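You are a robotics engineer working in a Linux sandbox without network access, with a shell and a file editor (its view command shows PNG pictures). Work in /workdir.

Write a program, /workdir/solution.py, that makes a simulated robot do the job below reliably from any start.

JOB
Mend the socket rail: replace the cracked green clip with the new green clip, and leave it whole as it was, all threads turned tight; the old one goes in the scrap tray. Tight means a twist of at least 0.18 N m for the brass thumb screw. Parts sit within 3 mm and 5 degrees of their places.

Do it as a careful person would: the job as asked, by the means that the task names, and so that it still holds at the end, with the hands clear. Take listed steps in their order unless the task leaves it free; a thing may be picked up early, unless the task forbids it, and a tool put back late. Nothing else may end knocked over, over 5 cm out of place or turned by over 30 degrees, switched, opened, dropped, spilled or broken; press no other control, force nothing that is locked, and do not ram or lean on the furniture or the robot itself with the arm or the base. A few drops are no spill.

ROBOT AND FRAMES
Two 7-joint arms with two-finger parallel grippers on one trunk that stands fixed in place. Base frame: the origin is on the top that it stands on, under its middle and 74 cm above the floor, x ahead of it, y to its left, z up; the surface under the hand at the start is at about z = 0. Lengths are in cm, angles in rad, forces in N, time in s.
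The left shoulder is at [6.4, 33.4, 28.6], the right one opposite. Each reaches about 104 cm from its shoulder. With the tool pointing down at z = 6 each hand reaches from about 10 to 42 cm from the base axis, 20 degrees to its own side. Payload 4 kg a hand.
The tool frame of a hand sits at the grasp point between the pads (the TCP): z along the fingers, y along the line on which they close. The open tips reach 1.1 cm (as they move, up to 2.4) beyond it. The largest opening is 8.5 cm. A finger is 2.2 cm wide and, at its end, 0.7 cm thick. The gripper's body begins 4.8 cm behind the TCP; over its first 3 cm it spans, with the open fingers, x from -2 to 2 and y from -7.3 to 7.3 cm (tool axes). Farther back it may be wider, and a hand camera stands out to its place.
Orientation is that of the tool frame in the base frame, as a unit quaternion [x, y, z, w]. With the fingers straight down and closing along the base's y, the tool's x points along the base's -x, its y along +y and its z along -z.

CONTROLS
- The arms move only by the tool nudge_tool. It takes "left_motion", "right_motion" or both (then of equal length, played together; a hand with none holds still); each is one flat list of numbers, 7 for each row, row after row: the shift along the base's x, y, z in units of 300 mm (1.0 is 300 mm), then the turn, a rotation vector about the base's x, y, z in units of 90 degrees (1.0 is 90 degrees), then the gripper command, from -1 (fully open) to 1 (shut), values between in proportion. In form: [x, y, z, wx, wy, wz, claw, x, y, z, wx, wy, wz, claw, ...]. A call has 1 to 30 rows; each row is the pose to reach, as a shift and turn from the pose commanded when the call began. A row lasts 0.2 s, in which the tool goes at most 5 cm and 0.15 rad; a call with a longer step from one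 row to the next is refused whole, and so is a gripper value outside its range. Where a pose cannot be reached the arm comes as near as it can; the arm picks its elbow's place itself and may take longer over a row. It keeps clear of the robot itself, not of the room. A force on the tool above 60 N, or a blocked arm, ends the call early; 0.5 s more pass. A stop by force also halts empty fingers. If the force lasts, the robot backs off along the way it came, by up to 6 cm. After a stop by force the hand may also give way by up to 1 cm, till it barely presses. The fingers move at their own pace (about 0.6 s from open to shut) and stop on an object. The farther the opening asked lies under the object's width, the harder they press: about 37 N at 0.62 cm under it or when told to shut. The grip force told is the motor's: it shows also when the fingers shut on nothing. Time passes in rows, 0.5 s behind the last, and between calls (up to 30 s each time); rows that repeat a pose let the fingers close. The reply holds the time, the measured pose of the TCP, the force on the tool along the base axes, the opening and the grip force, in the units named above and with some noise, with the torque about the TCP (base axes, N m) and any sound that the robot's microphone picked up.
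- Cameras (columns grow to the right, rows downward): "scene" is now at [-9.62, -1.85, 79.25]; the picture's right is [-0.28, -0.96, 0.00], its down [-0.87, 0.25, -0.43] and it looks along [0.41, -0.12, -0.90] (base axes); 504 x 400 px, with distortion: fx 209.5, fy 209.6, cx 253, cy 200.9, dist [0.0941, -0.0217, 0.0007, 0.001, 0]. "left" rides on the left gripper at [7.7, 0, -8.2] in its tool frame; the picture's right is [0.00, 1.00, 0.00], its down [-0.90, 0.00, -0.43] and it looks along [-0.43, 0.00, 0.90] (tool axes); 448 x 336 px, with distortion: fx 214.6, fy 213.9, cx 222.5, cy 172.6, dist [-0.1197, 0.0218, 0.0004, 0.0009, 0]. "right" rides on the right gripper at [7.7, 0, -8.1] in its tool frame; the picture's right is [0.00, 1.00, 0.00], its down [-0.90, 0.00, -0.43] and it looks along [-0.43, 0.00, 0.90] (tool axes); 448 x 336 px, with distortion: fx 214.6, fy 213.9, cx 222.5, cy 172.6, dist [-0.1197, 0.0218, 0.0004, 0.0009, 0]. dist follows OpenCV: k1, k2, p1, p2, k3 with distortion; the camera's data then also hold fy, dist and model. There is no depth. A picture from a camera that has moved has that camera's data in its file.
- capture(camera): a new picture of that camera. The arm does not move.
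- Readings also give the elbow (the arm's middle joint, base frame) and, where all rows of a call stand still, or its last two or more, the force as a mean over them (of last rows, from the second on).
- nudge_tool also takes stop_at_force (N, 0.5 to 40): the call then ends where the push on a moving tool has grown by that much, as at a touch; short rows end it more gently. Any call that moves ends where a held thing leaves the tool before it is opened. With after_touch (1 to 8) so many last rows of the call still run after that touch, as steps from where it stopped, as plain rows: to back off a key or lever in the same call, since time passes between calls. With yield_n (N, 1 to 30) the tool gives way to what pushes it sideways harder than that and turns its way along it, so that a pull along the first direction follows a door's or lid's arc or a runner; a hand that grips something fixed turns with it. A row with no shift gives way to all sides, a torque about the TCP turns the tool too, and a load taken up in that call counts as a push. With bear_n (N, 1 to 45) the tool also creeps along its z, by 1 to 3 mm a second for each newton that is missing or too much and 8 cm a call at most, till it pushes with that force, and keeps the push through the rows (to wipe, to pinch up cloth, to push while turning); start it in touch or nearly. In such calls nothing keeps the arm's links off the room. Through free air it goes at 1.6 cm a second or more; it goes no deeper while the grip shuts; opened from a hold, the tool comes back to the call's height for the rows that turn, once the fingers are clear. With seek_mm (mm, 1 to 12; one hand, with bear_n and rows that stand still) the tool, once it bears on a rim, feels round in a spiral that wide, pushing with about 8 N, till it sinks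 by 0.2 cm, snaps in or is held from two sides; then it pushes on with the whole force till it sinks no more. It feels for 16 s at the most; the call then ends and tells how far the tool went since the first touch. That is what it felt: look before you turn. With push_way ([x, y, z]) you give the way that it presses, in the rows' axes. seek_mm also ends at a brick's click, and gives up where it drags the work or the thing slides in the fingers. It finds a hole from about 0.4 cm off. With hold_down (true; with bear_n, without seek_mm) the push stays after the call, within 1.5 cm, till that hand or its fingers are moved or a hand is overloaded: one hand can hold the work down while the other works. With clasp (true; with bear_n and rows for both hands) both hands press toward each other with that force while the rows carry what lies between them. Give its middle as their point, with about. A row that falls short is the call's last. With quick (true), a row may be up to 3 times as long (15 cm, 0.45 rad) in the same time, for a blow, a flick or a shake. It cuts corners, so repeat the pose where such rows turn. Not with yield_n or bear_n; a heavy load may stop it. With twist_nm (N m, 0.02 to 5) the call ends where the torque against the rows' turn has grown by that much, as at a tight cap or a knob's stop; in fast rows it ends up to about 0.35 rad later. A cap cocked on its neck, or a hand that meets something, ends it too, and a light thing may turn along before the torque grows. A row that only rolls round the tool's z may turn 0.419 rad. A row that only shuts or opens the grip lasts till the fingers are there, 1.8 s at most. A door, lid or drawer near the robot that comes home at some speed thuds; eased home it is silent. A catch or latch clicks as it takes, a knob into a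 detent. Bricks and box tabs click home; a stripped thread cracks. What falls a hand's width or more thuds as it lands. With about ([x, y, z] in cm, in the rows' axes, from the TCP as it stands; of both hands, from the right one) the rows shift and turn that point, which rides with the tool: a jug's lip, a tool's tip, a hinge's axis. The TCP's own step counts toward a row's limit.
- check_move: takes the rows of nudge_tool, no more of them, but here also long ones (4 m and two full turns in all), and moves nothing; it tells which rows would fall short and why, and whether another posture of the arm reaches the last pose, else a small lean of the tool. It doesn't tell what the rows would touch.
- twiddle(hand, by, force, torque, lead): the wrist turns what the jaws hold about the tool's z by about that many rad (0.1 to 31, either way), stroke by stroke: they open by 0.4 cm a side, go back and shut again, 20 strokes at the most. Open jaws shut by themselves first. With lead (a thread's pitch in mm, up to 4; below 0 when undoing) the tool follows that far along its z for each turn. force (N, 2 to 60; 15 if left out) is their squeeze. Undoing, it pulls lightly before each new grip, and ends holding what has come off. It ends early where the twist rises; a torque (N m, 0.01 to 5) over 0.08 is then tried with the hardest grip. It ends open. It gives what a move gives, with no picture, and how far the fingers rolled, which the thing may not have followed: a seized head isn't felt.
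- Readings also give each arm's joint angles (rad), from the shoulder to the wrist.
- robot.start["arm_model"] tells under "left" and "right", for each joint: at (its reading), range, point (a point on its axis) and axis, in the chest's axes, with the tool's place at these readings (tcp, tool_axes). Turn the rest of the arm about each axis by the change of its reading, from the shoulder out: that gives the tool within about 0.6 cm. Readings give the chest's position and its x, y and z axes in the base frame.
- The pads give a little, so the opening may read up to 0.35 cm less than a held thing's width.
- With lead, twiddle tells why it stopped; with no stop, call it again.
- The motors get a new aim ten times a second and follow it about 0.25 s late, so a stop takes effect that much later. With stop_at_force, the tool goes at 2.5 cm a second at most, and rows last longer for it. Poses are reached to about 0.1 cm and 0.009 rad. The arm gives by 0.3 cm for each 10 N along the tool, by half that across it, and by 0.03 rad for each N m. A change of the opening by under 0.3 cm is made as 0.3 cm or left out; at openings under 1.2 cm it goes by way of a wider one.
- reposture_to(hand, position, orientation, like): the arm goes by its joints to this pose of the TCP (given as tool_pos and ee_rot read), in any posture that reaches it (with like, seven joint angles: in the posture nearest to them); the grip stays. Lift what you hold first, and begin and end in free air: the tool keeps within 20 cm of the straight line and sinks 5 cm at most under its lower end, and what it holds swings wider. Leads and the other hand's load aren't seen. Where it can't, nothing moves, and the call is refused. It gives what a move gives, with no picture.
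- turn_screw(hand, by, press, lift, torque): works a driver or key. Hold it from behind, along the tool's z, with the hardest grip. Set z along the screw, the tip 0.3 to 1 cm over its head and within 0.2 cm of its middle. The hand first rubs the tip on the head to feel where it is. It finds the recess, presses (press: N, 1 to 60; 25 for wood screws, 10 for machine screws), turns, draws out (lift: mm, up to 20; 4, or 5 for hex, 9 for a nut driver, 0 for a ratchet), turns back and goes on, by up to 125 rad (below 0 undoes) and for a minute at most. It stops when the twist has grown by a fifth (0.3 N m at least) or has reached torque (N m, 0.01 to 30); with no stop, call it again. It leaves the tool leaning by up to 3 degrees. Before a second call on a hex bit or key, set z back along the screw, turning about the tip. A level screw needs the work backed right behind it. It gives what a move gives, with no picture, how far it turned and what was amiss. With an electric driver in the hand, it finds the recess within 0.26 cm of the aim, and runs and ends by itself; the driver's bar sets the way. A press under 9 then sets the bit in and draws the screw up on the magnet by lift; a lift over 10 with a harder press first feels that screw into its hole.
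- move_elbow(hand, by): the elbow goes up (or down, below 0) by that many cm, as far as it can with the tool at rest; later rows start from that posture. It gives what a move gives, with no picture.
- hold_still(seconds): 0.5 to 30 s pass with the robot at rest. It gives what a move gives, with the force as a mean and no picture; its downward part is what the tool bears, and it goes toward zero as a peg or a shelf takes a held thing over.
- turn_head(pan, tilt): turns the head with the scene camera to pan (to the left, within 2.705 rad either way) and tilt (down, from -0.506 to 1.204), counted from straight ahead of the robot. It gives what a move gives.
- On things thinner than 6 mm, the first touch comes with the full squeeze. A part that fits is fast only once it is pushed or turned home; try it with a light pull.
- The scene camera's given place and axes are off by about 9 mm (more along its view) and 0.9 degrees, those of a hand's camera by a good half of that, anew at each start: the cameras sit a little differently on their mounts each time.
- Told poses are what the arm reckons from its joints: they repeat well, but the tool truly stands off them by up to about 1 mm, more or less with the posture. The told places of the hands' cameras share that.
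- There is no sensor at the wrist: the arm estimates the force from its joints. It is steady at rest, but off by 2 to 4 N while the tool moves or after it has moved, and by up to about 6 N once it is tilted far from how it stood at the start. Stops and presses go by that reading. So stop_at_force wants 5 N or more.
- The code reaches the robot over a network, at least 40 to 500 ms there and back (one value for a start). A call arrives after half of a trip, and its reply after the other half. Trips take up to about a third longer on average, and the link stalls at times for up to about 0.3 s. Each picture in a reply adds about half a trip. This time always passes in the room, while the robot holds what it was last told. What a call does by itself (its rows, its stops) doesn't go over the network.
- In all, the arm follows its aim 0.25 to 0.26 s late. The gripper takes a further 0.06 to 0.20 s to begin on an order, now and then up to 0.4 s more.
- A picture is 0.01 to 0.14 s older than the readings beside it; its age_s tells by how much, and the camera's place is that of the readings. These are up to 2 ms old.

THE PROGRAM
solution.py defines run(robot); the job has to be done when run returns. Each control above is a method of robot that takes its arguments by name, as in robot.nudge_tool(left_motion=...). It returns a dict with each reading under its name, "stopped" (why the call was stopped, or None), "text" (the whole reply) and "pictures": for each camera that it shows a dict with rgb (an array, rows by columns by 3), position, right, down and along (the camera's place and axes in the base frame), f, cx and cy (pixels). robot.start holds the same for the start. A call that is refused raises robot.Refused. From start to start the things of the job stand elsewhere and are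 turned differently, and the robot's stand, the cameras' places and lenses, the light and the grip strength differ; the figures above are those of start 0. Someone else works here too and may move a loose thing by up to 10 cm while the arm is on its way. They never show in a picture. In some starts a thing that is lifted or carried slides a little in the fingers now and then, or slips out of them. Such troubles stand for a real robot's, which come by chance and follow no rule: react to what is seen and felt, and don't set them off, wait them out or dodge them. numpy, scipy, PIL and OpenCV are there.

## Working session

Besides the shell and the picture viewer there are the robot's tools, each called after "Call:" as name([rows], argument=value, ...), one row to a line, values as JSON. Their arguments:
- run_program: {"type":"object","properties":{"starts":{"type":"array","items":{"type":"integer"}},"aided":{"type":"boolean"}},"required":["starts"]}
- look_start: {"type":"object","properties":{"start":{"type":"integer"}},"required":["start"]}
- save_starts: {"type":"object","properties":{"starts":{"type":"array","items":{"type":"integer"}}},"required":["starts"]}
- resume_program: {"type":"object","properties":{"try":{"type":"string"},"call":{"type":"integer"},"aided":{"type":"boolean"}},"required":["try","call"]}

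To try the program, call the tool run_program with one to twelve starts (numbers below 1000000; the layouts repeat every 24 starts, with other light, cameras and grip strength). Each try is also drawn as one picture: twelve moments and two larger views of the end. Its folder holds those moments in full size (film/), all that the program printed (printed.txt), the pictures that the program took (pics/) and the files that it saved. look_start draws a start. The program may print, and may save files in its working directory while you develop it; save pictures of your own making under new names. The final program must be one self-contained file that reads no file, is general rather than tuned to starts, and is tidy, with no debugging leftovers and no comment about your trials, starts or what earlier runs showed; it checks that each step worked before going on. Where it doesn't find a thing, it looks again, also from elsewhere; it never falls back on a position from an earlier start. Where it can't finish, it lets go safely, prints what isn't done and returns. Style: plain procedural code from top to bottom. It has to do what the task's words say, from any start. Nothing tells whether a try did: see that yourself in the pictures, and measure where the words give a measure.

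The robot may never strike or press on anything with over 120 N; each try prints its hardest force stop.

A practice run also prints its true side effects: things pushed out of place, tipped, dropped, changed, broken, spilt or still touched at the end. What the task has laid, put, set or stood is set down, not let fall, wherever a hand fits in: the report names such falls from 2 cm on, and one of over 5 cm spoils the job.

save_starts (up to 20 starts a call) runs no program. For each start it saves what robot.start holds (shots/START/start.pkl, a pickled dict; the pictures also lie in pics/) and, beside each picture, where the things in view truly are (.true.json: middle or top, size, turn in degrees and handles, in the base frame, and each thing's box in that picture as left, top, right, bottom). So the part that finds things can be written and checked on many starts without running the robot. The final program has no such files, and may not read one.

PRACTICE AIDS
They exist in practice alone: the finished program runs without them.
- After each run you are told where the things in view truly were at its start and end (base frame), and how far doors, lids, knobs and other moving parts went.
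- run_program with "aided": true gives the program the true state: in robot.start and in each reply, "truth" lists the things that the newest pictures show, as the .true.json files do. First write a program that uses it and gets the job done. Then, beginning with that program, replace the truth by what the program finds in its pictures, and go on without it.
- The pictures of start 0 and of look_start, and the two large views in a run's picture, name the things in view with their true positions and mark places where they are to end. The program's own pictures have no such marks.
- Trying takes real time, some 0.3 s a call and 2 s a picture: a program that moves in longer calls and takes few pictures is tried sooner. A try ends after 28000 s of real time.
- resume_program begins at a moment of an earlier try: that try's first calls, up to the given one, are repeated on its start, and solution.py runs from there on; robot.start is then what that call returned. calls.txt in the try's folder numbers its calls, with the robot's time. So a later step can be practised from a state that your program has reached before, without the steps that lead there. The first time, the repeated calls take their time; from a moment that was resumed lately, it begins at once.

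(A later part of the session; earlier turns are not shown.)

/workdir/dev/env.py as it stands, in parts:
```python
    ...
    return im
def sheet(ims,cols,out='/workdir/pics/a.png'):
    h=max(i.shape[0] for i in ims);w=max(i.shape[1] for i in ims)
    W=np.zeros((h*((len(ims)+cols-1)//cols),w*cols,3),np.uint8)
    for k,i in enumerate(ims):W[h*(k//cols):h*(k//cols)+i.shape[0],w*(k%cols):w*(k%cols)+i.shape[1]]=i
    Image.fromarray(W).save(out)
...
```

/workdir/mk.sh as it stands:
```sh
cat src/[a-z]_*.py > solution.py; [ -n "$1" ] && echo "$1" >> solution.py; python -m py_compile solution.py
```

Call:
run_program(starts=[500,501,502,503,504,505,506,507,508,509,510,511])

```text
start 500: the program ran to its end; ended at 1175 s after 390 calls; force stops 0; side effects: none; picture: runs/039_start500/film.png
truly, at the start (base frame, cm): socket rail board middle [23.4, -31.9, 1.9], turned -41.0 degrees; red clip middle [11.3, -21.3, 3.6], turned -41.0 degrees; red-banded socket middle [11.3, -21.3, 5.6], turned -41.0 degrees; white clip middle [14.1, -23.8, 3.6], turned -41.0 degrees; white-banded socket middle [14.1, -23.8, 5.6], turned -41.0 degrees; yellow clip middle [17.0, -26.3, 3.6], turned -41.0 degrees; yellow-banded socket middle [17.0, -26.3, 5.6], turned -41.0 degrees; green clip middle [-5.1, -23.0, 1.4], turned -24.0 degrees; green-banded socket middle [19.9, -28.8, 5.6], turned -41.0 degrees; orange clip middle [22.7, -31.3, 3.6], turned -41.0 degrees; orange-banded socket middle [22.7, -31.3, 5.6], turned -41.0 degrees; blue clip middle [25.6, -33.8, 3.6], turned -41.0 degrees; blue-banded socket middle [25.6, -33.8, 5.6], turned -41.0 degrees; end stop middle [28.9, -36.8, 3.0], turned -41.0 degrees; brass thumb screw middle [29.8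, -37.5, 3.8], turned -41.0 degrees; cracked green clip middle [19.9, -28.8, 3.6], turned -41.0 degrees
truly, at the end (base frame, cm): socket rail board middle [21.1, -29.8, 1.9], turned -42.0 degrees; red clip middle [9.2, -19.1, 3.6], turned -42.0 degrees; red-banded socket middle [9.3, -19.1, 5.6], turned -42.0 degrees; white clip middle [12.1, -21.6, 3.6], turned -42.0 degrees; white-banded socket middle [12.1, -21.6, 5.6], turned -42.0 degrees; yellow clip middle [14.9, -24.2, 3.6], turned -42.0 degrees; yellow-banded socket middle [14.9, -24.1, 5.6], turned -42.0 degrees; green clip middle [17.7, -26.7, 3.6], turned -42.0 degrees; green-banded socket middle [17.8, -26.7, 5.6], turned -42.0 degrees; orange clip middle [20.5, -29.3, 3.6], turned -42.0 degrees; orange-banded socket middle [20.5, -29.2, 5.6], turned -42.0 degrees; blue clip middle [23.4, -31.8, 3.6], turned -42.0 degrees; blue-banded socket middle [23.3, -31.9, 5.6], turned -42.0 degrees; end stop middle [31.9, -39.5, 3.0], turned -39.0 degrees; brass thumb screw middle [32.8, -40.2, 4.4], turned -36.0 degrees; scrap tray middle [48.4, -54.8, 1.3], turned -45.0 degrees
Stopped because the thumb screw does not take its thread. Not done: tighten the thumb screw; check the rail; take the hands clear

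start 501: the program ran to its end; ended at 812 s after 279 calls; force stops 0; side effects: none; picture: runs/039_start501/film.png
truly, at the start (base frame, cm): socket rail board middle [24.5, -27.1, 1.9], turned -32.0 degrees; red clip middle [10.9, -18.6, 3.6], turned -32.0 degrees; red-banded socket middle [10.9, -18.6, 5.6], turned -32.0 degrees; white clip middle [14.1, -20.6, 3.6], turned -32.0 degrees; white-banded socket middle [14.1, -20.6, 5.6], turned -32.0 degrees; yellow clip middle [17.3, -22.6, 3.6], turned -32.0 degrees; yellow-banded socket middle [17.3, -22.6, 5.6], turned -32.0 degrees; green clip middle [3.4, -9.3, 1.4], turned -35.0 degrees; green-banded socket middle [20.6, -24.6, 5.6], turned -32.0 degrees; orange clip middle [23.8, -26.6, 3.6], turned -32.0 degrees; orange-banded socket middle [23.8, -26.6, 5.6], turned -32.0 degrees; blue clip middle [27.1, -28.6, 3.6], turned -32.0 degrees; blue-banded socket middle [27.1, -28.6, 5.6], turned -32.0 degrees; end stop middle [30.8, -31.0, 3.0], turned -32.0 degrees; brass thumb screw middle [31.8, -31.6, 3.8], turned -32.0 degrees; cracked green clip middle [20.6, -24.6, 3.6], turned -32.0 degrees
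truly, at the end (base frame, cm): socket rail board middle [24.5, -27.0, 1.9], turned -32.0 degrees; red clip middle [10.9, -18.6, 3.6], turned -32.0 degrees; red-banded socket middle [10.9, -18.6, 5.6], turned -32.0 degrees; white clip middle [14.1, -20.6, 3.6], turned -32.0 degrees; white-banded socket middle [14.1, -20.6, 5.6], turned -32.0 degrees; yellow clip middle [17.3, -22.6, 3.6], turned -32.0 degrees; yellow-banded socket middle [17.3, -22.6, 5.6], turned -32.0 degrees; green clip middle [20.5, -24.6, 3.6], turned -32.0 degrees; green-banded socket middle [20.5, -24.6, 5.6], turned -39.0 degrees; orange clip middle [23.8, -26.5, 3.6], turned -32.0 degrees; orange-banded socket middle [23.8, -26.5, 5.6], turned -32.0 degrees; blue clip middle [27.0, -28.5, 3.6], turned -32.0 degrees; blue-banded socket middle [27.1, -28.5, 5.6], turned -32.0 degrees; end stop middle [30.8, -30.9, 3.0], turned -32.0 degrees; brass thumb screw middle [31.7, -31.5, 3.8], turned 106.0 degrees; cracked green clip middle [48.5, -55.1, 1.8], turned -45.0 degrees
The socket rail is mended.

start 502: the program ran to its end; ended at 873 s after 282 calls; force stops 0; side effects: none; picture: runs/039_start502/film.png
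truly, at the start (base frame, cm): socket rail board middle [29.4, -27.5, 1.9], turned -18.0 degrees; red clip middle [14.1, -22.4, 3.6], turned -18.0 degrees; red-banded socket middle [14.1, -22.4, 5.6], turned -18.0 degrees; white clip middle [17.8, -23.6, 3.6], turned -18.0 degrees; white-banded socket middle [17.8, -23.6, 5.6], turned -18.0 degrees; yellow clip middle [21.4, -24.8, 3.6], turned -18.0 degrees; yellow-banded socket middle [21.4, -24.8, 5.6], turned -18.0 degrees; green clip middle [1.1, -25.1, 1.4], turned -32.0 degrees; green-banded socket middle [25.0, -26.0, 5.6], turned -18.0 degrees; orange clip middle [28.6, -27.2, 3.6], turned -18.0 degrees; orange-banded socket middle [28.6, -27.2, 5.6], turned -18.0 degrees; blue clip middle [32.2, -28.4, 3.6], turned -18.0 degrees; blue-banded socket middle [32.2, -28.4, 5.6], turned -18.0 degrees; end stop middle [36.5, -29.8, 3.0], turned -18.0 degrees; brass thumb screw middle [37.5, -30.1, 3.8], turned -18.0 degrees; cracked green clip middle [25.0, -26.0, 3.6], turned -18.0 degrees
truly, at the end (base frame, cm): socket rail board middle [29.3, -27.5, 1.9], turned -18.0 degrees; red clip middle [14.1, -22.4, 3.6], turned -18.0 degrees; red-banded socket middle [14.1, -22.4, 5.6], turned -18.0 degrees; white clip middle [17.7, -23.6, 3.6], turned -18.0 degrees; white-banded socket middle [17.7, -23.6, 5.6], turned -18.0 degrees; yellow clip middle [21.3, -24.8, 3.6], turned -18.0 degrees; yellow-banded socket middle [21.3, -24.8, 5.6], turned -19.0 degrees; green clip middle [25.0, -26.0, 3.6], turned -19.0 degrees; green-banded socket middle [25.0, -26.1, 5.6], turned -18.0 degrees; orange clip middle [28.6, -27.2, 3.6], turned -19.0 degrees; orange-banded socket middle [28.6, -27.2, 5.6], turned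 -18.0 degrees; blue clip middle [32.2, -28.4, 3.6], turned -18.0 degrees; blue-banded socket middle [32.2, -28.4, 5.6], turned -18.0 degrees; end stop middle [36.4, -29.9, 3.0], turned -19.0 degrees; brass thumb screw middle [37.4, -30.2, 3.8], turned 113.0 degrees; cracked green clip middle [48.5, -55.0, 1.8], turned -45.0 degrees
The socket rail is mended.

start 503: the program ran to its end; ended at 899 s after 277 calls; force stops 0; side effects: none; picture: runs/039_start503/film.png
truly, at the start (base frame, cm): socket rail board middle [31.8, -24.2, 1.9], turned -53.0 degrees; red clip middle [22.1, -11.4, 3.6], turned -53.0 degrees; red-banded socket middle [22.1, -11.4, 5.6], turned -53.0 degrees; white clip middle [24.4, -14.5, 3.6], turned -53.0 degrees; white-banded socket middle [24.4, -14.5, 5.6], turned -53.0 degrees; yellow clip middle [26.7, -17.5, 3.6], turned -53.0 degrees; yellow-banded socket middle [26.7, -17.5, 5.6], turned -53.0 degrees; green clip middle [-3.2, -28.0, 1.4], turned -19.0 degrees; green-banded socket middle [29.0, -20.5, 5.6], turned -53.0 degrees; orange clip middle [31.3, -23.6, 3.6], turned -53.0 degrees; orange-banded socket middle [31.3, -23.6, 5.6], turned -53.0 degrees; blue clip middle [33.6, -26.6, 3.6], turned -53.0 degrees; blue-banded socket middle [33.6, -26.6, 5.6], turned -53.0 degrees; end stop middle [36.3, -30.1, 3.0], turned -53.0 degrees; brass thumb screw middle [37.0, -31.0, 3.8], turned -53.0 degrees; cracked green clip middle [29.0, -20.5, 3.6], turned -53.0 degrees
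truly, at the end (base frame, cm): socket rail board middle [31.8, -24.3, 1.9], turned -53.0 degrees; red clip middle [22.2, -11.4, 3.6], turned -53.0 degrees; red-banded socket middle [22.2, -11.4, 5.6], turned -53.0 degrees; white clip middle [24.4, -14.4, 3.6], turned -53.0 degrees; white-banded socket middle [24.4, -14.5, 5.6], turned -51.0 degrees; yellow clip middle [26.7, -17.5, 3.6], turned -53.0 degrees; yellow-banded socket middle [26.7, -17.4, 5.6], turned -52.0 degrees; green clip middle [28.9, -20.6, 3.6], turned -53.0 degrees; green-banded socket middle [28.9, -20.6, 5.6], turned -52.0 degrees; orange clip middle [31.2, -23.6, 3.6], turned -53.0 degrees; orange-banded socket middle [31.2, -23.6, 5.6], turned -54.0 degrees; blue clip middle [33.5, -26.7, 3.6], turned -53.0 degrees; blue-banded socket middle [33.5, -26.6, 5.6], turned -53.0 degrees; end stop middle [36.2, -30.3, 3.0], turned -53.0 degrees; brass thumb screw middle [36.9, -31.1, 3.8], turned 139.0 degrees; cracked green clip middle [48.7, -55.1, 1.8], turned -45.0 degrees
The socket rail is mended.

start 504: the program ran to its end; ended at 795 s after 268 calls; force stops 0; side effects: none; picture: runs/039_start504/film.png
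truly, at the start (base frame, cm): socket rail board middle [19.7, -17.6, 1.9], turned -72.0 degrees; red clip middle [14.6, -2.3, 3.6], turned -72.0 degrees; red-banded socket middle [14.6, -2.3, 5.6], turned -72.0 degrees; white clip middle [15.8, -5.9, 3.6], turned -72.0 degrees; white-banded socket middle [15.8, -5.9, 5.6], turned -72.0 degrees; yellow clip middle [17.0, -9.5, 3.6], turned -72.0 degrees; yellow-banded socket middle [17.0, -9.5, 5.6], turned -72.0 degrees; green clip middle [-3.0, -17.8, 1.4], turned -61.0 degrees; green-banded socket middle [18.2, -13.2, 5.6], turned -72.0 degrees; orange clip middle [19.4, -16.8, 3.6], turned -72.0 degrees; orange-banded socket middle [19.4, -16.8, 5.6], turned -72.0 degrees; blue clip middle [20.6, -20.4, 3.6], turned -72.0 degrees; blue-banded socket middle [20.6, -20.4, 5.6], turned -72.0 degrees; end stop middle [22.0, -24.6, 3.0], turned -72.0 degrees; brass thumb screw middle [22.3, -25.7, 3.8], turned -72.0 degrees; cracked green clip middle [18.2, -13.2, 3.6], turned -72.0 degrees
truly, at the end (base frame, cm): socket rail board middle [19.7, -17.6, 1.9], turned -72.0 degrees; red clip middle [14.6, -2.3, 3.6], turned -72.0 degrees; red-banded socket middle [14.6, -2.3, 5.6], turned -72.0 degrees; white clip middle [15.8, -5.9, 3.6], turned -72.0 degrees; white-banded socket middle [15.8, -5.9, 5.6], turned -72.0 degrees; yellow clip middle [17.0, -9.5, 3.6], turned -72.0 degrees; yellow-banded socket middle [17.0, -9.5, 5.6], turned -72.0 degrees; green clip middle [18.3, -13.2, 3.6], turned -72.0 degrees; green-banded socket middle [18.2, -13.2, 5.6], turned -72.0 degrees; orange clip middle [19.4, -16.8, 3.6], turned -72.0 degrees; orange-banded socket middle [19.4, -16.8, 5.6], turned -72.0 degrees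; blue clip middle [20.6, -20.4, 3.6], turned -72.0 degrees; blue-banded socket middle [20.5, -20.4, 5.6], turned -72.0 degrees; end stop middle [22.0, -24.7, 3.0], turned -70.0 degrees; brass thumb screw middle [22.3, -25.7, 3.8], turned 49.0 degrees; cracked green clip middle [41.4, -47.9, 1.8], turned -74.0 degrees
The socket rail is mended.

start 505: the program ran to its end; ended at 764 s after 259 calls; force stops 0; side effects: none; picture: runs/039_start505/film.png
truly, at the start (base frame, cm): socket rail board middle [33.3, -25.6, 1.9], turned -52.0 degrees; red clip middle [23.4, -12.9, 3.6], turned -52.0 degrees; red-banded socket middle [23.4, -12.9, 5.6], turned -52.0 degrees; white clip middle [25.7, -15.9, 3.6], turned -52.0 degrees; white-banded socket middle [25.7, -15.9, 5.6], turned -52.0 degrees; yellow clip middle [28.1, -18.9, 3.6], turned -52.0 degrees; yellow-banded socket middle [28.1, -18.9, 5.6], turned -52.0 degrees; green clip middle [2.4, -15.3, 1.4], turned -12.0 degrees; green-banded socket middle [30.4, -21.9, 5.6], turned -52.0 degrees; orange clip middle [32.8, -24.9, 3.6], turned -52.0 degrees; orange-banded socket middle [32.8, -24.9, 5.6], turned -52.0 degrees; blue clip middle [35.2, -27.9, 3.6], turned -52.0 degrees; blue-banded socket middle [35.2, -27.9, 5.6], turned -52.0 degrees; end stop middle [37.9, -31.4, 3.0], turned -52.0 degrees; brass thumb screw middle [38.6, -32.2, 3.8], turned -52.0 degrees; cracked green clip middle [30.4, -21.9, 3.6], turned -52.0 degrees
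truly, at the end (base frame, cm): socket rail board middle [33.2, -25.6, 1.9], turned -52.0 degrees; red clip middle [23.3, -12.9, 3.6], turned -52.0 degrees; red-banded socket middle [23.3, -12.9, 5.6], turned -52.0 degrees; white clip middle [25.7, -15.9, 3.6], turned -52.0 degrees; white-banded socket middle [25.7, -15.9, 5.6], turned -52.0 degrees; yellow clip middle [28.0, -18.9, 3.6], turned -52.0 degrees; yellow-banded socket middle [28.0, -18.9, 5.6], turned -52.0 degrees; green clip middle [30.4, -21.9, 3.6], turned -52.0 degrees; green-banded socket middle [30.4, -22.0, 5.6], turned -53.0 degrees; orange clip middle [32.7, -24.9, 3.6], turned -52.0 degrees; orange-banded socket middle [32.7, -24.9, 5.6], turned -51.0 degrees; blue clip middle [35.0, -28.0, 3.6], turned -52.0 degrees; blue-banded socket middle [35.0, -27.9, 5.6], turned -53.0 degrees; end stop middle [37.7, -31.5, 3.0], turned -53.0 degrees; brass thumb screw middle [38.4, -32.3, 3.8], turned 77.0 degrees; cracked green clip middle [48.5, -55.1, 1.8], turned -45.0 degrees
The socket rail is mended.

start 506: the program ran to its end; ended at 808 s after 275 calls; force stops 0; side effects: none; picture: runs/039_start506/film.png
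truly, at the start (base frame, cm): socket rail board middle [32.1, -28.4, 1.9], turned -43.0 degrees; red clip middle [20.3, -17.5, 3.6], turned -43.0 degrees; red-banded socket middle [20.3, -17.5, 5.6], turned -43.0 degrees; white clip middle [23.1, -20.0, 3.6], turned -43.0 degrees; white-banded socket middle [23.1, -20.0, 5.6], turned -43.0 degrees; yellow clip middle [25.9, -22.6, 3.6], turned -43.0 degrees; yellow-banded socket middle [25.9, -22.6, 5.6], turned -43.0 degrees; green clip middle [6.7, -13.7, 1.4], turned -65.0 degrees; green-banded socket middle [28.7, -25.2, 5.6], turned -43.0 degrees; orange clip middle [31.5, -27.8, 3.6], turned -43.0 degrees; orange-banded socket middle [31.5, -27.8, 5.6], turned -43.0 degrees; blue clip middle [34.3, -30.4, 3.6], turned -43.0 degrees; blue-banded socket middle [34.3, -30.4, 5.6], turned -43.0 degrees; end stop middle [37.5, -33.4, 3.0], turned -43.0 degrees; brass thumb screw middle [38.3, -34.2, 3.8], turned -43.0 degrees; cracked green clip middle [28.7, -25.2, 3.6], turned -43.0 degrees
truly, at the end (base frame, cm): socket rail board middle [31.9, -28.4, 1.9], turned -43.0 degrees; red clip middle [20.2, -17.4, 3.6], turned -43.0 degrees; red-banded socket middle [20.2, -17.4, 5.6], turned -43.0 degrees; white clip middle [23.0, -20.0, 3.6], turned -43.0 degrees; white-banded socket middle [23.0, -20.0, 5.6], turned -43.0 degrees; yellow clip middle [25.7, -22.6, 3.6], turned -43.0 degrees; yellow-banded socket middle [25.7, -22.6, 5.6], turned -43.0 degrees; green clip middle [28.5, -25.2, 3.6], turned -43.0 degrees; green-banded socket middle [28.4, -25.3, 5.6], turned -45.0 degrees; orange clip middle [31.2, -27.9, 3.6], turned -43.0 degrees; orange-banded socket middle [31.3, -27.8, 5.6], turned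 -43.0 degrees; blue clip middle [34.1, -30.4, 3.6], turned -43.0 degrees; blue-banded socket middle [34.1, -30.4, 5.6], turned -43.0 degrees; end stop middle [37.3, -33.4, 3.0], turned -43.0 degrees; brass thumb screw middle [38.1, -34.2, 3.8], turned 93.0 degrees; cracked green clip middle [48.7, -55.1, 1.8], turned -45.0 degrees
The socket rail is mended.

start 507: the program ran to its end; ended at 912 s after 282 calls; force stops 0; side effects: none; picture: runs/039_start507/film.png
truly, at the start (base frame, cm): socket rail board middle [44.6, 30.9, 1.9], turned -117.0 degrees; red clip middle [51.9, 45.2, 3.6], turned -117.0 degrees; red-banded socket middle [51.9, 45.2, 5.6], turned -117.0 degrees; white clip middle [50.2, 41.8, 3.6], turned -117.0 degrees; white-banded socket middle [50.2, 41.8, 5.6], turned -117.0 degrees; yellow clip middle [48.5, 38.4, 3.6], turned -117.0 degrees; yellow-banded socket middle [48.5, 38.4, 5.6], turned -117.0 degrees; green clip middle [46.0, 56.2, 1.4], turned -147.0 degrees; green-banded socket middle [46.7, 35.0, 5.6], turned -117.0 degrees; orange clip middle [45.0, 31.7, 3.6], turned -117.0 degrees; orange-banded socket middle [45.0, 31.7, 5.6], turned -117.0 degrees; blue clip middle [43.3, 28.3, 3.6], turned -117.0 degrees; blue-banded socket middle [43.3, 28.3, 5.6], turned -117.0 degrees; end stop middle [41.3, 24.3, 3.0], turned -117.0 degrees; brass thumb screw middle [40.8, 23.3, 3.8], turned -117.0 degrees; cracked green clip middle [46.7, 35.0, 3.6], turned -117.0 degrees
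truly, at the end (base frame, cm): socket rail board middle [44.6, 30.8, 1.9], turned -117.0 degrees; red clip middle [51.9, 45.1, 3.6], turned -117.0 degrees; red-banded socket middle [51.9, 45.1, 5.6], turned -117.0 degrees; white clip middle [50.1, 41.7, 3.6], turned -117.0 degrees; white-banded socket middle [50.2, 41.7, 5.6], turned -117.0 degrees; yellow clip middle [48.4, 38.3, 3.6], turned -117.0 degrees; yellow-banded socket middle [48.4, 38.3, 5.6], turned -117.0 degrees; green clip middle [46.8, 34.9, 3.6], turned -117.0 degrees; green-banded socket middle [46.7, 34.9, 5.6], turned -117.0 degrees; orange clip middle [45.0, 31.5, 3.6], turned -117.0 degrees; orange-banded socket middle [45.0, 31.6, 5.6], turned -116.0 degrees; blue clip middle [43.3, 28.2, 3.6], turned -117.0 degrees; blue-banded socket middle [43.2, 28.2, 5.6], turned -117.0 degrees; end stop middle [41.2, 24.1, 3.0], turned -117.0 degrees; brass thumb screw middle [40.7, 23.2, 3.8], turned 61.0 degrees; cracked green clip middle [16.8, 19.3, 1.8], turned -126.0 degrees
The socket rail is mended.

start 508: the program ran to its end; ended at 838 s after 268 calls; force stops 0; side effects: none; picture: runs/039_start508/film.png
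truly, at the start (base frame, cm): socket rail board middle [17.7, -19.3, 1.9], turned -44.0 degrees; red clip middle [6.2, -8.1, 3.6], turned -44.0 degrees; red-banded socket middle [6.2, -8.1, 5.6], turned -44.0 degrees; white clip middle [8.9, -10.7, 3.6], turned -44.0 degrees; white-banded socket middle [8.9, -10.7, 5.6], turned -44.0 degrees; yellow clip middle [11.6, -13.4, 3.6], turned -44.0 degrees; yellow-banded socket middle [11.6, -13.4, 5.6], turned -44.0 degrees; green clip middle [-2.1, -19.3, 1.4], turned 4.0 degrees; green-banded socket middle [14.4, -16.1, 5.6], turned -44.0 degrees; orange clip middle [17.1, -18.7, 3.6], turned -44.0 degrees; orange-banded socket middle [17.1, -18.7, 5.6], turned -44.0 degrees; blue clip middle [19.8, -21.4, 3.6], turned -44.0 degrees; blue-banded socket middle [19.8, -21.4, 5.6], turned -44.0 degrees; end stop middle [23.0, -24.5, 3.0], turned -44.0 degrees; brass thumb screw middle [23.8, -25.3, 3.8], turned -44.0 degrees; cracked green clip middle [14.4, -16.1, 3.6], turned -44.0 degrees
truly, at the end (base frame, cm): socket rail board middle [17.7, -19.2, 1.9], turned -44.0 degrees; red clip middle [6.2, -8.0, 3.6], turned -44.0 degrees; red-banded socket middle [6.2, -8.0, 5.6], turned -44.0 degrees; white clip middle [8.9, -10.7, 3.6], turned -44.0 degrees; white-banded socket middle [8.9, -10.7, 5.6], turned -44.0 degrees; yellow clip middle [11.6, -13.3, 3.6], turned -44.0 degrees; yellow-banded socket middle [11.6, -13.3, 5.6], turned -44.0 degrees; green clip middle [14.3, -16.0, 3.6], turned -44.0 degrees; green-banded socket middle [14.3, -16.0, 5.6], turned -46.0 degrees; orange clip middle [17.1, -18.6, 3.6], turned -44.0 degrees; orange-banded socket middle [17.1, -18.7, 5.6], turned -43.0 degrees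; blue clip middle [19.9, -21.3, 3.6], turned -44.0 degrees; blue-banded socket middle [19.9, -21.3, 5.6], turned -43.0 degrees; end stop middle [23.0, -24.4, 3.0], turned -44.0 degrees; brass thumb screw middle [23.8, -25.2, 3.8], turned 81.0 degrees; cracked green clip middle [48.3, -55.0, 1.8], turned 15.0 degrees
The socket rail is mended.

start 509: the program ran to its end; ended at 918 s after 285 calls; force stops 0; side effects: none; picture: runs/039_start509/film.png
truly, at the start (base frame, cm): socket rail board middle [26.4, 25.2, 1.9], turned -102.0 degrees; red clip middle [29.7, 41.0, 3.6], turned -102.0 degrees; red-banded socket middle [29.7, 41.0, 5.6], turned -102.0 degrees; white clip middle [28.9, 37.3, 3.6], turned -102.0 degrees; white-banded socket middle [28.9, 37.3, 5.6], turned -102.0 degrees; yellow clip middle [28.1, 33.5, 3.6], turned -102.0 degrees; yellow-banded socket middle [28.1, 33.5, 5.6], turned -102.0 degrees; green clip middle [4.7, 51.5, 1.4], turned -81.0 degrees; green-banded socket middle [27.4, 29.8, 5.6], turned -102.0 degrees; orange clip middle [26.6, 26.1, 3.6], turned -102.0 degrees; orange-banded socket middle [26.6, 26.1, 5.6], turned -102.0 degrees; blue clip middle [25.8, 22.3, 3.6], turned -102.0 degrees; blue-banded socket middle [25.8, 22.3, 5.6], turned -102.0 degrees; end stop middle [24.9, 18.0, 3.0], turned -102.0 degrees; brass thumb screw middle [24.7, 16.9, 3.8], turned -102.0 degrees; cracked green clip middle [27.4, 29.8, 3.6], turned -102.0 degrees
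truly, at the end (base frame, cm): socket rail board middle [26.3, 25.2, 1.9], turned -102.0 degrees; red clip middle [29.7, 41.0, 3.6], turned -102.0 degrees; red-banded socket middle [29.7, 41.0, 5.6], turned -102.0 degrees; white clip middle [28.9, 37.3, 3.6], turned -102.0 degrees; white-banded socket middle [28.9, 37.2, 5.6], turned -102.0 degrees; yellow clip middle [28.1, 33.5, 3.6], turned -102.0 degrees; yellow-banded socket middle [28.1, 33.5, 5.6], turned -102.0 degrees; green clip middle [27.3, 29.8, 3.6], turned -102.0 degrees; green-banded socket middle [27.3, 29.8, 5.6], turned -104.0 degrees; orange clip middle [26.5, 26.1, 3.6], turned -102.0 degrees; orange-banded socket middle [26.5, 26.1, 5.6], turned -102.0 degrees; blue clip middle [25.7, 22.4, 3.6], turned -102.0 degrees; blue-banded socket middle [25.7, 22.4, 5.6], turned -102.0 degrees; end stop middle [24.7, 17.9, 3.0], turned -101.0 degrees; brass thumb screw middle [24.6, 16.9, 3.8], turned 46.0 degrees; cracked green clip middle [15.2, -12.8, 1.8], turned -30.0 degrees
The socket rail is mended.

start 510: the program ran to its end; ended at 899 s after 318 calls; force stops 0; side effects: none; picture: runs/039_start510/film.png
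truly, at the start (base frame, cm): socket rail board middle [27.9, -26.7, 1.9], turned -46.0 degrees; red clip middle [16.7, -15.1, 3.6], turned -46.0 degrees; red-banded socket middle [16.7, -15.1, 5.6], turned -46.0 degrees; white clip middle [19.4, -17.8, 3.6], turned -46.0 degrees; white-banded socket middle [19.4, -17.8, 5.6], turned -46.0 degrees; yellow clip middle [22.0, -20.6, 3.6], turned -46.0 degrees; yellow-banded socket middle [22.0, -20.6, 5.6], turned -46.0 degrees; green clip middle [7.1, -12.9, 1.4], turned -8.0 degrees; green-banded socket middle [24.7, -23.3, 5.6], turned -46.0 degrees; orange clip middle [27.3, -26.1, 3.6], turned -46.0 degrees; orange-banded socket middle [27.3, -26.1, 5.6], turned -46.0 degrees; blue clip middle [30.0, -28.8, 3.6], turned -46.0 degrees; blue-banded socket middle [30.0, -28.8, 5.6], turned -46.0 degrees; end stop middle [33.1, -32.0, 3.0], turned -46.0 degrees; brass thumb screw middle [33.8, -32.8, 3.8], turned -46.0 degrees; cracked green clip middle [24.7, -23.3, 3.6], turned -46.0 degrees
truly, at the end (base frame, cm): socket rail board middle [27.8, -26.6, 1.9], turned -47.0 degrees; red clip middle [16.8, -14.9, 3.6], turned -47.0 degrees; red-banded socket middle [16.8, -15.0, 5.6], turned -47.0 degrees; white clip middle [19.4, -17.7, 3.6], turned -47.0 degrees; white-banded socket middle [19.4, -17.7, 5.6], turned -47.0 degrees; yellow clip middle [22.0, -20.5, 3.6], turned -47.0 degrees; yellow-banded socket middle [22.0, -20.5, 5.6], turned -47.0 degrees; green clip middle [24.7, -23.2, 3.6], turned -47.0 degrees; green-banded socket middle [24.7, -23.1, 5.6], turned -47.0 degrees; orange clip middle [27.3, -26.0, 3.6], turned -47.0 degrees; orange-banded socket middle [27.3, -26.0, 5.6], turned -47.0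 degrees; blue clip middle [30.0, -28.8, 3.6], turned -47.0 degrees; blue-banded socket middle [30.0, -28.8, 5.6], turned -47.0 degrees; end stop middle [32.9, -32.0, 3.0], turned -47.0 degrees; brass thumb screw middle [33.7, -32.8, 3.8], turned 75.0 degrees; cracked green clip middle [48.6, -55.0, 1.8], turned -45.0 degrees
The socket rail is mended.

start 511: the program ran to its end; ended at 888 s after 264 calls; force stops 0; side effects: none; picture: runs/039_start511/film.png
truly, at the start (base frame, cm): socket rail board middle [35.0, -24.6, 1.9], turned -16.0 degrees; red clip middle [19.5, -20.1, 3.6], turned -16.0 degrees; red-banded socket middle [19.5, -20.1, 5.6], turned -16.0 degrees; white clip middle [23.2, -21.2, 3.6], turned -16.0 degrees; white-banded socket middle [23.2, -21.2, 5.6], turned -16.0 degrees; yellow clip middle [26.8, -22.2, 3.6], turned -16.0 degrees; yellow-banded socket middle [26.8, -22.2, 5.6], turned -16.0 degrees; green clip middle [-5.1, -19.1, 1.4], turned -28.0 degrees; green-banded socket middle [30.5, -23.3, 5.6], turned -16.0 degrees; orange clip middle [34.1, -24.4, 3.6], turned -16.0 degrees; orange-banded socket middle [34.1, -24.4, 5.6], turned -16.0 degrees; blue clip middle [37.8, -25.4, 3.6], turned -16.0 degrees; blue-banded socket middle [37.8, -25.4, 5.6], turned -16.0 degrees; end stop middle [42.1, -26.7, 3.0], turned -16.0 degrees; brass thumb screw middle [43.1, -27.0, 3.8], turned -16.0 degrees; cracked green clip middle [30.5, -23.3, 3.6], turned -16.0 degrees
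truly, at the end (base frame, cm): socket rail board middle [34.9, -24.7, 1.9], turned -16.0 degrees; red clip middle [19.5, -20.1, 3.6], turned -16.0 degrees; red-banded socket middle [19.5, -20.1, 5.6], turned -16.0 degrees; white clip middle [23.1, -21.2, 3.6], turned -16.0 degrees; white-banded socket middle [23.1, -21.2, 5.6], turned -16.0 degrees; yellow clip middle [26.8, -22.3, 3.6], turned -16.0 degrees; yellow-banded socket middle [26.7, -22.3, 5.6], turned -16.0 degrees; green clip middle [30.4, -23.4, 3.6], turned -16.0 degrees; green-banded socket middle [30.3, -23.4, 5.6], turned -17.0 degrees; orange clip middle [34.2, -24.5, 3.6], turned -16.0 degrees; orange-banded socket middle [34.2, -24.5, 5.6], turned -15.0 degrees; blue clip middle [37.8, -25.5, 3.6], turned -16.0 degrees; blue-banded socket middle [37.8, -25.6, 5.6], turned -16.0 degrees; end stop middle [42.1, -26.8, 3.0], turned -16.0 degrees; brass thumb screw middle [43.0, -27.1, 3.8], turned 99.0 degrees; cracked green clip middle [48.6, -55.1, 1.8], turned -45.0 degrees
The socket rail is mended.
```

```bash
cd /workdir; cp solution.py dev/solution_039.py; ls runs/039_start500; ls runs/039_start500/pics | tail -24 | tr '\n' ' '; sed -n '225,300p' runs/039_start500/calls.txt | cut -c1-190
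```

```text
calls.txt
film
film.png
pics
printed.txt
solution.py
301_left.json 301_left.png 303_left.json 303_left.png 312_left.json 312_left.png 318_right.json 318_right.png 327_right.json 327_right.png 329_right.json 329_right.png 336_right.json 336_right.png 341_right.json 341_right.png 342_right.json 342_right.png 345_right.json 345_right.png 378_right.json 378_right.png 408_right.json 408_right.png 225 586.7 s capture
226 587.8 s nudge_tool
227 591.6 s nudge_tool
228 593.2 s nudge_tool
229 595.0 s nudge_tool
230 595.1 s capture
231 597.4 s nudge_tool
232 599.3 s nudge_tool
233 599.4 s capture
234 600.6 s nudge_tool
235 603.8 s nudge_tool
236 605.6 s nudge_tool
237 607.0 s nudge_tool
238 609.1 s nudge_tool
239 611.1 s nudge_tool
240 611.2 s capture
241 613.1 s nudge_tool
242 614.9 s nudge_tool
243 616.5 s nudge_tool
244 616.6 s capture
245 619.3 s nudge_tool
246 621.5 s nudge_tool
247 625.1 s nudge_tool
248 627.4 s nudge_tool
249 629.6 s nudge_tool
250 631.4 s nudge_tool
251 631.5 s capture
252 632.7 s nudge_tool
253 636.1 s nudge_tool
254 637.9 s nudge_tool
255 643.4 s nudge_tool
256 646.2 s nudge_tool
257 649.2 s nudge_tool
258 651.0 s nudge_tool
259 651.0 s capture
260 653.0 s nudge_tool
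261 653.1 s capture
262 654.3 s nudge_tool
263 657.6 s nudge_tool
264 659.2 s nudge_tool
265 660.8 s nudge_tool
266 662.6 s nudge_tool
267 664.4 s nudge_tool
268 664.5 s capture
269 667.1 s nudge_tool
270 667.2 s capture
271 668.3 s nudge_tool
272 671.7 s nudge_tool
273 673.5 s nudge_tool
274 678.3 s nudge_tool
275 681.3 s nudge_tool
276 682.9 s nudge_tool
277 684.5 s nudge_tool
278 684.6 s capture
279 687.9 s nudge_tool
280 689.9 s nudge_tool
281 691.9 s nudge_tool
282 694.1 s nudge_tool
283 696.4 s nudge_tool
284 696.4 s capture
285 697.6 s nudge_tool
286 701.0 s nudge_tool
287 702.8 s nudge_tool
288 707.6 s nudge_tool
289 710.8 s nudge_tool
290 713.0 s nudge_tool
291 714.8 s nudge_tool
292 714.9 s capture
293 717.5 s nudge_tool
294 717.6 s capture
295 718.7 s nudge_tool
296 721.9 s nudge_tool
297 723.7 s nudge_tool
298 725.3 s nudge_tool
299 727.4 s nudge_tool
300 729.4 s nudge_tool
```

```bash
cd /workdir; cat > dev/pp.py <<'EOF'
# pp.py rundir first last : the program's own pictures as a sheet
import sys,glob,os,cv2,numpy as np
from PIL import Image
fs=[f for f in sorted(glob.glob('/workdir/runs/%s/pics/*.png'%sys.argv[1].replace('_','_start'))) if int(sys.argv[2])<=int(os.path.basename(f)[:3])<=int(sys.argv[3])]
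sc=float(os.environ.get('SC',.75));ims=[]
for f in fs:
    im=cv2.resize(np.array(Image.open(f).convert('RGB')),(int(448*sc),int(336*sc)));cv2.putText(im,os.path.basename(f)[:5],(4,16),0,.55,(255,0,255),2);ims.append(im)
c=min(len(ims),int(3.8/sc));ims+=[0*ims[0]]*(-len(ims)%c)
Image.fromarray(np.vstack([np.hstack(ims[k:k+c]) for k in range(0,len(ims),c)])).save('/workdir/pics/a.png')
EOF
python dev/pp.py 039_500 280 410; sed -n '301,345p' runs/039_start500/calls.txt | awk '{printf "%s:%s:%s ", $1,$2,substr($4,1,4)}'
```

```text
301:729.5:capt 302:730.6:nudg 303:732.9:nudg 304:734.4:nudg 305:736.2:nudg 306:736.3:capt 307:736.6:capt 308:738.4:nudg 309:739.9:nudg 310:740.0:capt 311:741.2:nudg 312:744.6:nudg 313:746.2:nudg 314:747.2:nudg 315:750.8:nudg 316:752.6:nudg 317:755.4:nudg 318:782.9:twid 319:787.7:nudg 320:790.9:nudg 321:792.2:move 322:830.6:twid 323:834.2:twid 324:838.0:twid 325:839.3:nudg 326:841.4:nudg 327:843.0:nudg 328:853.1:twid 329:854.3:nudg 330:884.8:twid 331:886.4:nudg 332:888.4:nudg 333:891.8:nudg 334:893.6:nudg 335:895.4:nudg 336:897.0:nudg 337:901.8:nudg 338:903.4:nudg 339:903.5:capt 340:904.7:nudg 341:908.1:nudg 342:909.9:nudg 343:910.9:nudg 344:914.2:nudg 345:916.0:nudg 
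```

View /workdir/pics/a.png

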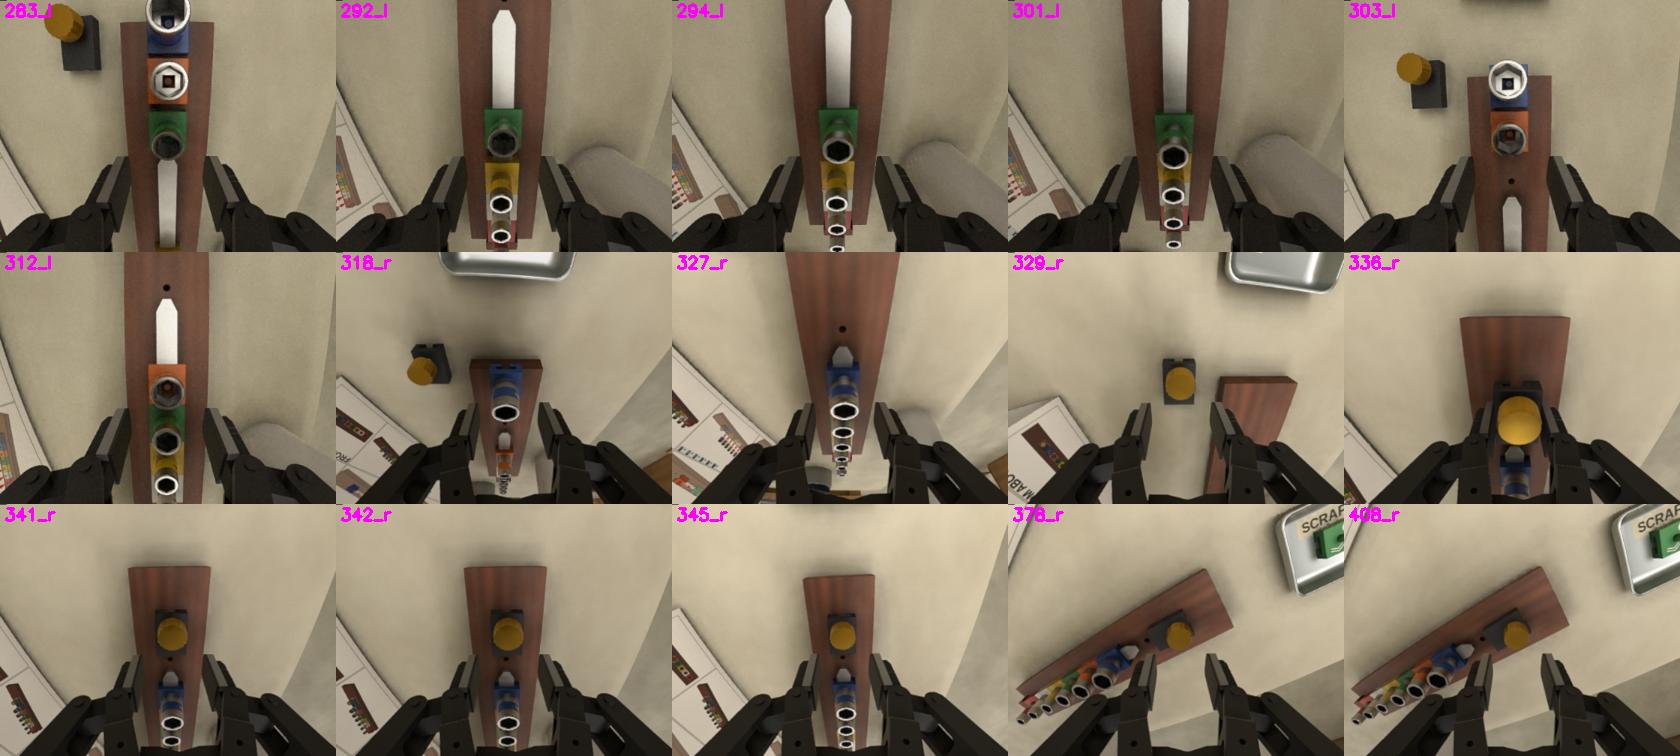

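```bash
cd /workdir; bash mk.sh; python dev/pp.py 039_500 160 292
```

```text
(no output)
```

Call:
run_program(starts=[500], aided=true)

```text
start 500: the program ran to its end; ended at 681 s after 286 calls; force stops 0; side effects: none; picture: runs/040_start500/film.png
truly, at the start (base frame, cm): socket rail board middle [23.4, -31.9, 1.9], turned -41.0 degrees; red clip middle [11.3, -21.3, 3.6], turned -41.0 degrees; red-banded socket middle [11.3, -21.3, 5.6], turned -41.0 degrees; white clip middle [14.1, -23.8, 3.6], turned -41.0 degrees; white-banded socket middle [14.1, -23.8, 5.6], turned -41.0 degrees; yellow clip middle [17.0, -26.3, 3.6], turned -41.0 degrees; yellow-banded socket middle [17.0, -26.3, 5.6], turned -41.0 degrees; green clip middle [-5.1, -23.0, 1.4], turned -24.0 degrees; green-banded socket middle [19.9, -28.8, 5.6], turned -41.0 degrees; orange clip middle [22.7, -31.3, 3.6], turned -41.0 degrees; orange-banded socket middle [22.7, -31.3, 5.6], turned -41.0 degrees; blue clip middle [25.6, -33.8, 3.6], turned -41.0 degrees; blue-banded socket middle [25.6, -33.8, 5.6], turned -41.0 degrees; end stop middle [28.9, -36.8, 3.0], turned -41.0 degrees; brass thumb screw middle [29.8, -37.5, 3.8], turned -41.0 degrees; cracked green clip middle [19.9, -28.8, 3.6], turned -41.0 degrees
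truly, at the end (base frame, cm): socket rail board middle [23.3, -31.9, 1.9], turned -41.0 degrees; red clip middle [11.3, -21.3, 3.6], turned -41.0 degrees; red-banded socket middle [11.3, -21.3, 5.6], turned -41.0 degrees; white clip middle [14.1, -23.8, 3.6], turned -41.0 degrees; white-banded socket middle [14.1, -23.8, 5.6], turned -41.0 degrees; yellow clip middle [17.0, -26.3, 3.6], turned -41.0 degrees; yellow-banded socket middle [17.0, -26.3, 5.6], turned -41.0 degrees; green clip middle [34.4, -28.2, 1.4], turned -23.0 degrees; green-banded socket middle [33.3, -32.0, 1.1], turned -31.0 degrees; orange clip middle [34.0, -41.4, 3.6], turned -41.0 degrees; orange-banded socket middle [34.0, -41.4, 5.6], turned -41.0 degrees; blue clip middle [37.0, -44.1, 3.6], turned -42.0 degrees; blue-banded socket middle [37.1, -44.1, 5.6], turned -42.0 degrees; end stop middle [42.3, -37.3, 0.8], turned -42.0 degrees; brass thumb screw middle [42.7, -38.0, 2.1], turned 65.0 degrees; cracked green clip middle [30.8, -38.3, 3.6], turned -42.0 degrees
Stopped because the green socket cannot be brought to its place. Not done: move the socket to the new clip; scrap the cracked clip; slide the clips on; put the end stop back; tighten the thumb screw; check the rail; take the hands clear
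```

```bash
cd /workdir; cp dev/solution_039.py solution.py; grep -v '   #' runs/040_start500/log.txt | grep -v 'inhand\|off \[' | cut -c1-125 | sed 's/ dz 0.00//; s/ tilt 0//; s/ dz -0.00//' | head -130
```

```text
   0.0 STEP find the things call 0
   2.4   see v1 s leaflet ok [0.58, 0.58] at [-4.59, 19.61, 0.0] y12.0
   2.4   see v1 s tray ok [0.92, 0.92] at [33.46, -0.64, 0.0] y-3.1
   2.4   see v1 s new ok [1.0, 1.0, 0.98, 0.98, 1.0, 1.0, 0.98, 0.98] at [-27.17, -11.89, 0.0] y17.6 ERR [0.56, -1.08] dz 0.0
  18.2 calibrate left True [-0.04, 0.08, 2.34] [0.18, 0.42, 0.23]
  18.2 NOROUTE left
  36.3 calibrate right True [-0.41, 0.04, -0.24] [-0.22, 0.03, 0.44]
  36.3 SEARCH board
  38.2   see v4 r board ok [0.88] at [23.29, -31.87, 0.0] y-41.1 ERR [-0.11, 0.03] dyaw -0.1
  40.0   see v5 r board ok [0.92] at [23.29, -31.87, 0.0] y-41.0 ERR [-0.11, 0.03] dyaw -0.0
  40.0 SEARCH tray
  44.5   see v6 r tray ok [0.85] at [33.97, -0.8, 0.0] y-3.9
  46.3   see v7 r tray ok [0.87] at [33.98, -0.82, 0.0] y-3.9
  46.3 SEARCH new
  56.2   see v8 l new ok [0.98] at [-27.21, -11.99, 0.0] y17.9 ERR [-0.01, -0.06] dyaw 0.9
  58.4   see v9 l new ok [0.99] at [-27.19, -11.99, 0.0] y16.9 ERR [0.01, -0.07] dyaw -0.1
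  58.4 STEP undo the thumb screw call 35
  72.0   see v10 r board ok [0.96] at [23.34, -31.9, 0.0] y-41.1 ERR [-0.06, 0.0] dyaw -0.1
  72.0   see v10 r screw ok [0.98] at [8.53, 0.04, 1.6] y-4.1 ERR [-0.01, 0.03] dyaw -4.2
  76.5 approach screw ('right', 30, 0)
 269.3 SEARCH board
 275.1   see v12 r board ok [0.89] at [23.25, -31.87, 0.0] y-41.2 ERR [-0.05, 0.03] dyaw -0.2
 276.9   see v13 r board ok [0.84] at [23.27, -31.86, 0.0] y-41.1 ERR [-0.03, 0.04] dyaw -0.1
 276.9   see v13 r stop ok [0.82] at [10.35, -0.01, 2.2] y-2.7 ERR [-0.04, 0.12] dyaw -0.8
 276.9 STEP set the end stop aside call 69
 276.9 CARRY stop
 285.1   see v14 r board ok [1.0] at [23.3, -31.93, 0.0] y-41.3 ERR [-0.0, -0.03] dyaw -0.3
 285.1   see v14 r stop ok [0.87] at [10.31, 0.01, 2.2] y-2.3 ERR [-0.06, 0.07] dyaw -0.6
 289.8 approach stop ('right', 0, 0)
 295.3 SHORT [0.052, 0.002]
 295.3 NOTHELD stop 2.32
 295.3 NOTHELD stop 2.32
 295.3 NOTHELD stop 2.32
 295.3 NOTHELD stop 2.32
 298.7 RECOVER stop
 325.1 NOROUTE left
 331.7 LIE v19 stop score 0.024 [36.56, -36.66, 1.73] lean 100 yaw -43 TRUE ([37.0, -36.6, 1.7], 90, -48.0)
 351.6   see v20 l board ok [0.99] at [23.45, -31.78, 0.0] y-41.9 ERR [0.15, 0.12] dyaw -0.9
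 356.0 approach stop ('left', 90, 69)
 373.8 RECOVER stop
 408.0 LIE v26 stop score 0.052 [44.37, -35.0, 0.89] lean 18 yaw -133 TRUE ([44.5, -35.0, 1.2], 14, -134.0)
 424.9   see v27 r board ok [0.9] at [23.31, -31.81, 0.0] y-41.6 ERR [0.01, 0.09] dyaw -0.6
 429.3 approach stop ('right', -90, 18)
 455.8 RECOVER stop
 487.9 LIE v33 stop score 0.028 [42.57, -36.6, 0.77] lean 13 yaw -49 TRUE ([42.8, -36.9, 1.1], 10, -51.0)
 496.9   see v34 r board ok [0.93] at [23.17, -31.94, 0.0] y-41.1 ERR [-0.13, -0.04] dyaw -0.1
 496.9   see v34 r stop ok [0.59, 0.61, 0.74, 0.32, 0.34, 0.6, 0.72, 0.47, 0.52] at [17.86, 9.22, 0.0] y-10.3 ERR [-0.11, 0.1
 501.7 approach stop ('right', 0, 0)
 512.8   see v37 r board ok [0.98] at [23.22, -31.9, 0.0] y-41.3 ERR [-0.08, 0.0] dyaw -0.3
 512.8   see v37 r stop ok [0.67, 0.59, 0.76, 0.36, 0.39, 0.54, 0.76, 0.39, 0.39] at [17.84, 8.48, 0.0] y-1.1 ERR [-0.08, -0.
 512.8 STEP slide the clips off call 193
 512.8 SLIDE blue
 515.7   see v38 r board ok [1.0] at [23.23, -31.88, 0.0] y-41.3 ERR [-0.07, 0.02] dyaw -0.3
 515.7   see v38 r blue ok [0.99] at [2.93, 0.0, 2.2] y0.0 ERR [-0.0, 0.03] dyaw -0.3
 520.3 approach blue ('right', 0, -17)
 533.5   see v40 r board ok [1.0] at [23.22, -31.86, 0.0] y-41.4 ERR [-0.08, 0.04] dyaw -0.4
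 533.5   see v40 r blue ok [0.92] at [18.52, -0.04, 2.2] y-0.4 ERR [0.08, -0.04] dyaw 0.1
 533.5 SLIDE orange
 547.2   see v41 l board ok [0.99] at [23.23, -31.86, 0.0] y-41.5 ERR [-0.07, 0.04] dyaw -0.5
 547.2   see v41 l orange ok [1.0] at [-0.88, 0.01, 2.2] y-0.0 ERR [-0.0, 0.02] dyaw -0.5
 551.6 approach orange ('left', 0, 17)
 564.9   see v43 l board ok [1.0] at [23.39, -31.96, 0.0] y-41.5 ERR [0.09, -0.06] dyaw -0.5
 564.9   see v43 l orange ok [1.0] at [14.22, -0.01, 2.2] y1.0 ERR [0.03, 0.02] dyaw 0.5
 564.9 SLIDE cracked
 567.6   see v44 l board ok [1.0] at [23.36, -31.94, 0.0] y-41.5 ERR [0.06, -0.04] dyaw -0.5
 567.6   see v44 l cracked ok [0.82] at [-4.68, 0.0, 2.2] y0.0 ERR [0.05, -0.04] dyaw -0.5
 572.2 approach cracked ('left', 0, 9)
 585.3   see v46 l board ok [1.0] at [23.36, -31.93, 0.0] y-41.5 ERR [0.06, -0.03] dyaw -0.5
 585.3   see v46 l cracked ok [0.78] at [9.49, 0.16, 2.2] y-0.4 ERR [-0.23, 0.2] dyaw 0.1
 585.3 STEP fetch the new clip call 231
 585.3 CARRY new
 597.5   see v47 l board MISS [0.42] at [23.36, -31.93, 0.0] y-41.5 ERR [0.06, -0.03] dyaw -0.5
 597.5   see v47 l new ok [0.97] at [-27.22, -12.17, 0.0] y17.6 ERR [0.01, -0.01] dyaw 0.1
 602.0 approach new ('left', 180, 0)
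 622.1   see v50 l board ok [0.8] at [23.33, -31.96, 0.0] y-41.5 ERR [0.03, -0.06] dyaw -0.5
 622.1   see v50 l new ok [0.97] at [6.04, 8.75, 0.0] y0.1 ERR [0.04, -0.01] dyaw -0.4
 622.1 STEP move the socket to the new clip call 252
 622.1 CARRY green socket
 630.8   see v51 l board ok [1.0] at [23.33, -31.98, 0.0] y-41.4 ERR [0.03, -0.08] dyaw -0.4
 630.8   see v51 l cracked ok [0.86] at [9.75, 0.19, 2.2] y-0.5 ERR [-0.03, 0.02] dyaw 0.1
 635.4 approach green socket ('left', -45, 11)
 642.2 SHORT [0.265, 0.006]
 642.2 NOTHELD green socket 1.31
 642.2 NOTHELD green socket 1.31
 642.2 NOTHELD green socket 1.31
 642.2 NOTHELD green socket 1.31
 645.8 RECOVER green socket
 681.1 LIE v56 green socket score 0.099 [34.27, -28.18, 1.93] lean 141 yaw 39 TRUE ([33.3, -32.0, 1.1], 90, -31.0)
 681.1 approach green socket None
 681.1 approach green socket None
 681.1 approach green socket None
 681.1 approach green socket None
 681.1 approach green socket None
 681.1 approach green socket None
 681.1 approach green socket None
 681.1 approach green socket None
 681.1 approach green socket None
```

```bash
cd /workdir; ls runs/039_start500/pics | grep png | head -12 | tr '\n' ' '; cat runs/039_start500/pics/345_right.json | head -c 900; echo; grep -h calibrate runs/0[23]*/log.txt | sed 's/.*True \[//; s/\].*//' | awk -F, '{print $3}' | sort -n | awk '{a[NR]=$1} END{print a[1],a[2],a[3],a[int(NR/2)],a[NR-2],a[NR-1],a[NR],NR}'
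```

```text
000_left.png 000_right.png 000_scene.png 003_scene.png 012_left.png 024_right.png 026_right.png 029_right.png 032_right.png 035_right.png 041_left.png 043_left.png {"position": [38.05, -45.96, 21.06], "right": [-0.7027, -0.7116, 0.0001], "down": [-0.6412, 0.6332, 0.4337], "along": [-0.3087, 0.3047, -0.9011], "f": 214.6, "cx": 222.5, "cy": 172.6, "fy": 213.9, "dist": [-0.1197, 0.0218, 0.0004, 0.0009, 0], "model": "radial", "age_s": 0.036}
-1.38 -1.35 -0.98 0.0 1.01 1.01 1.21 78
```

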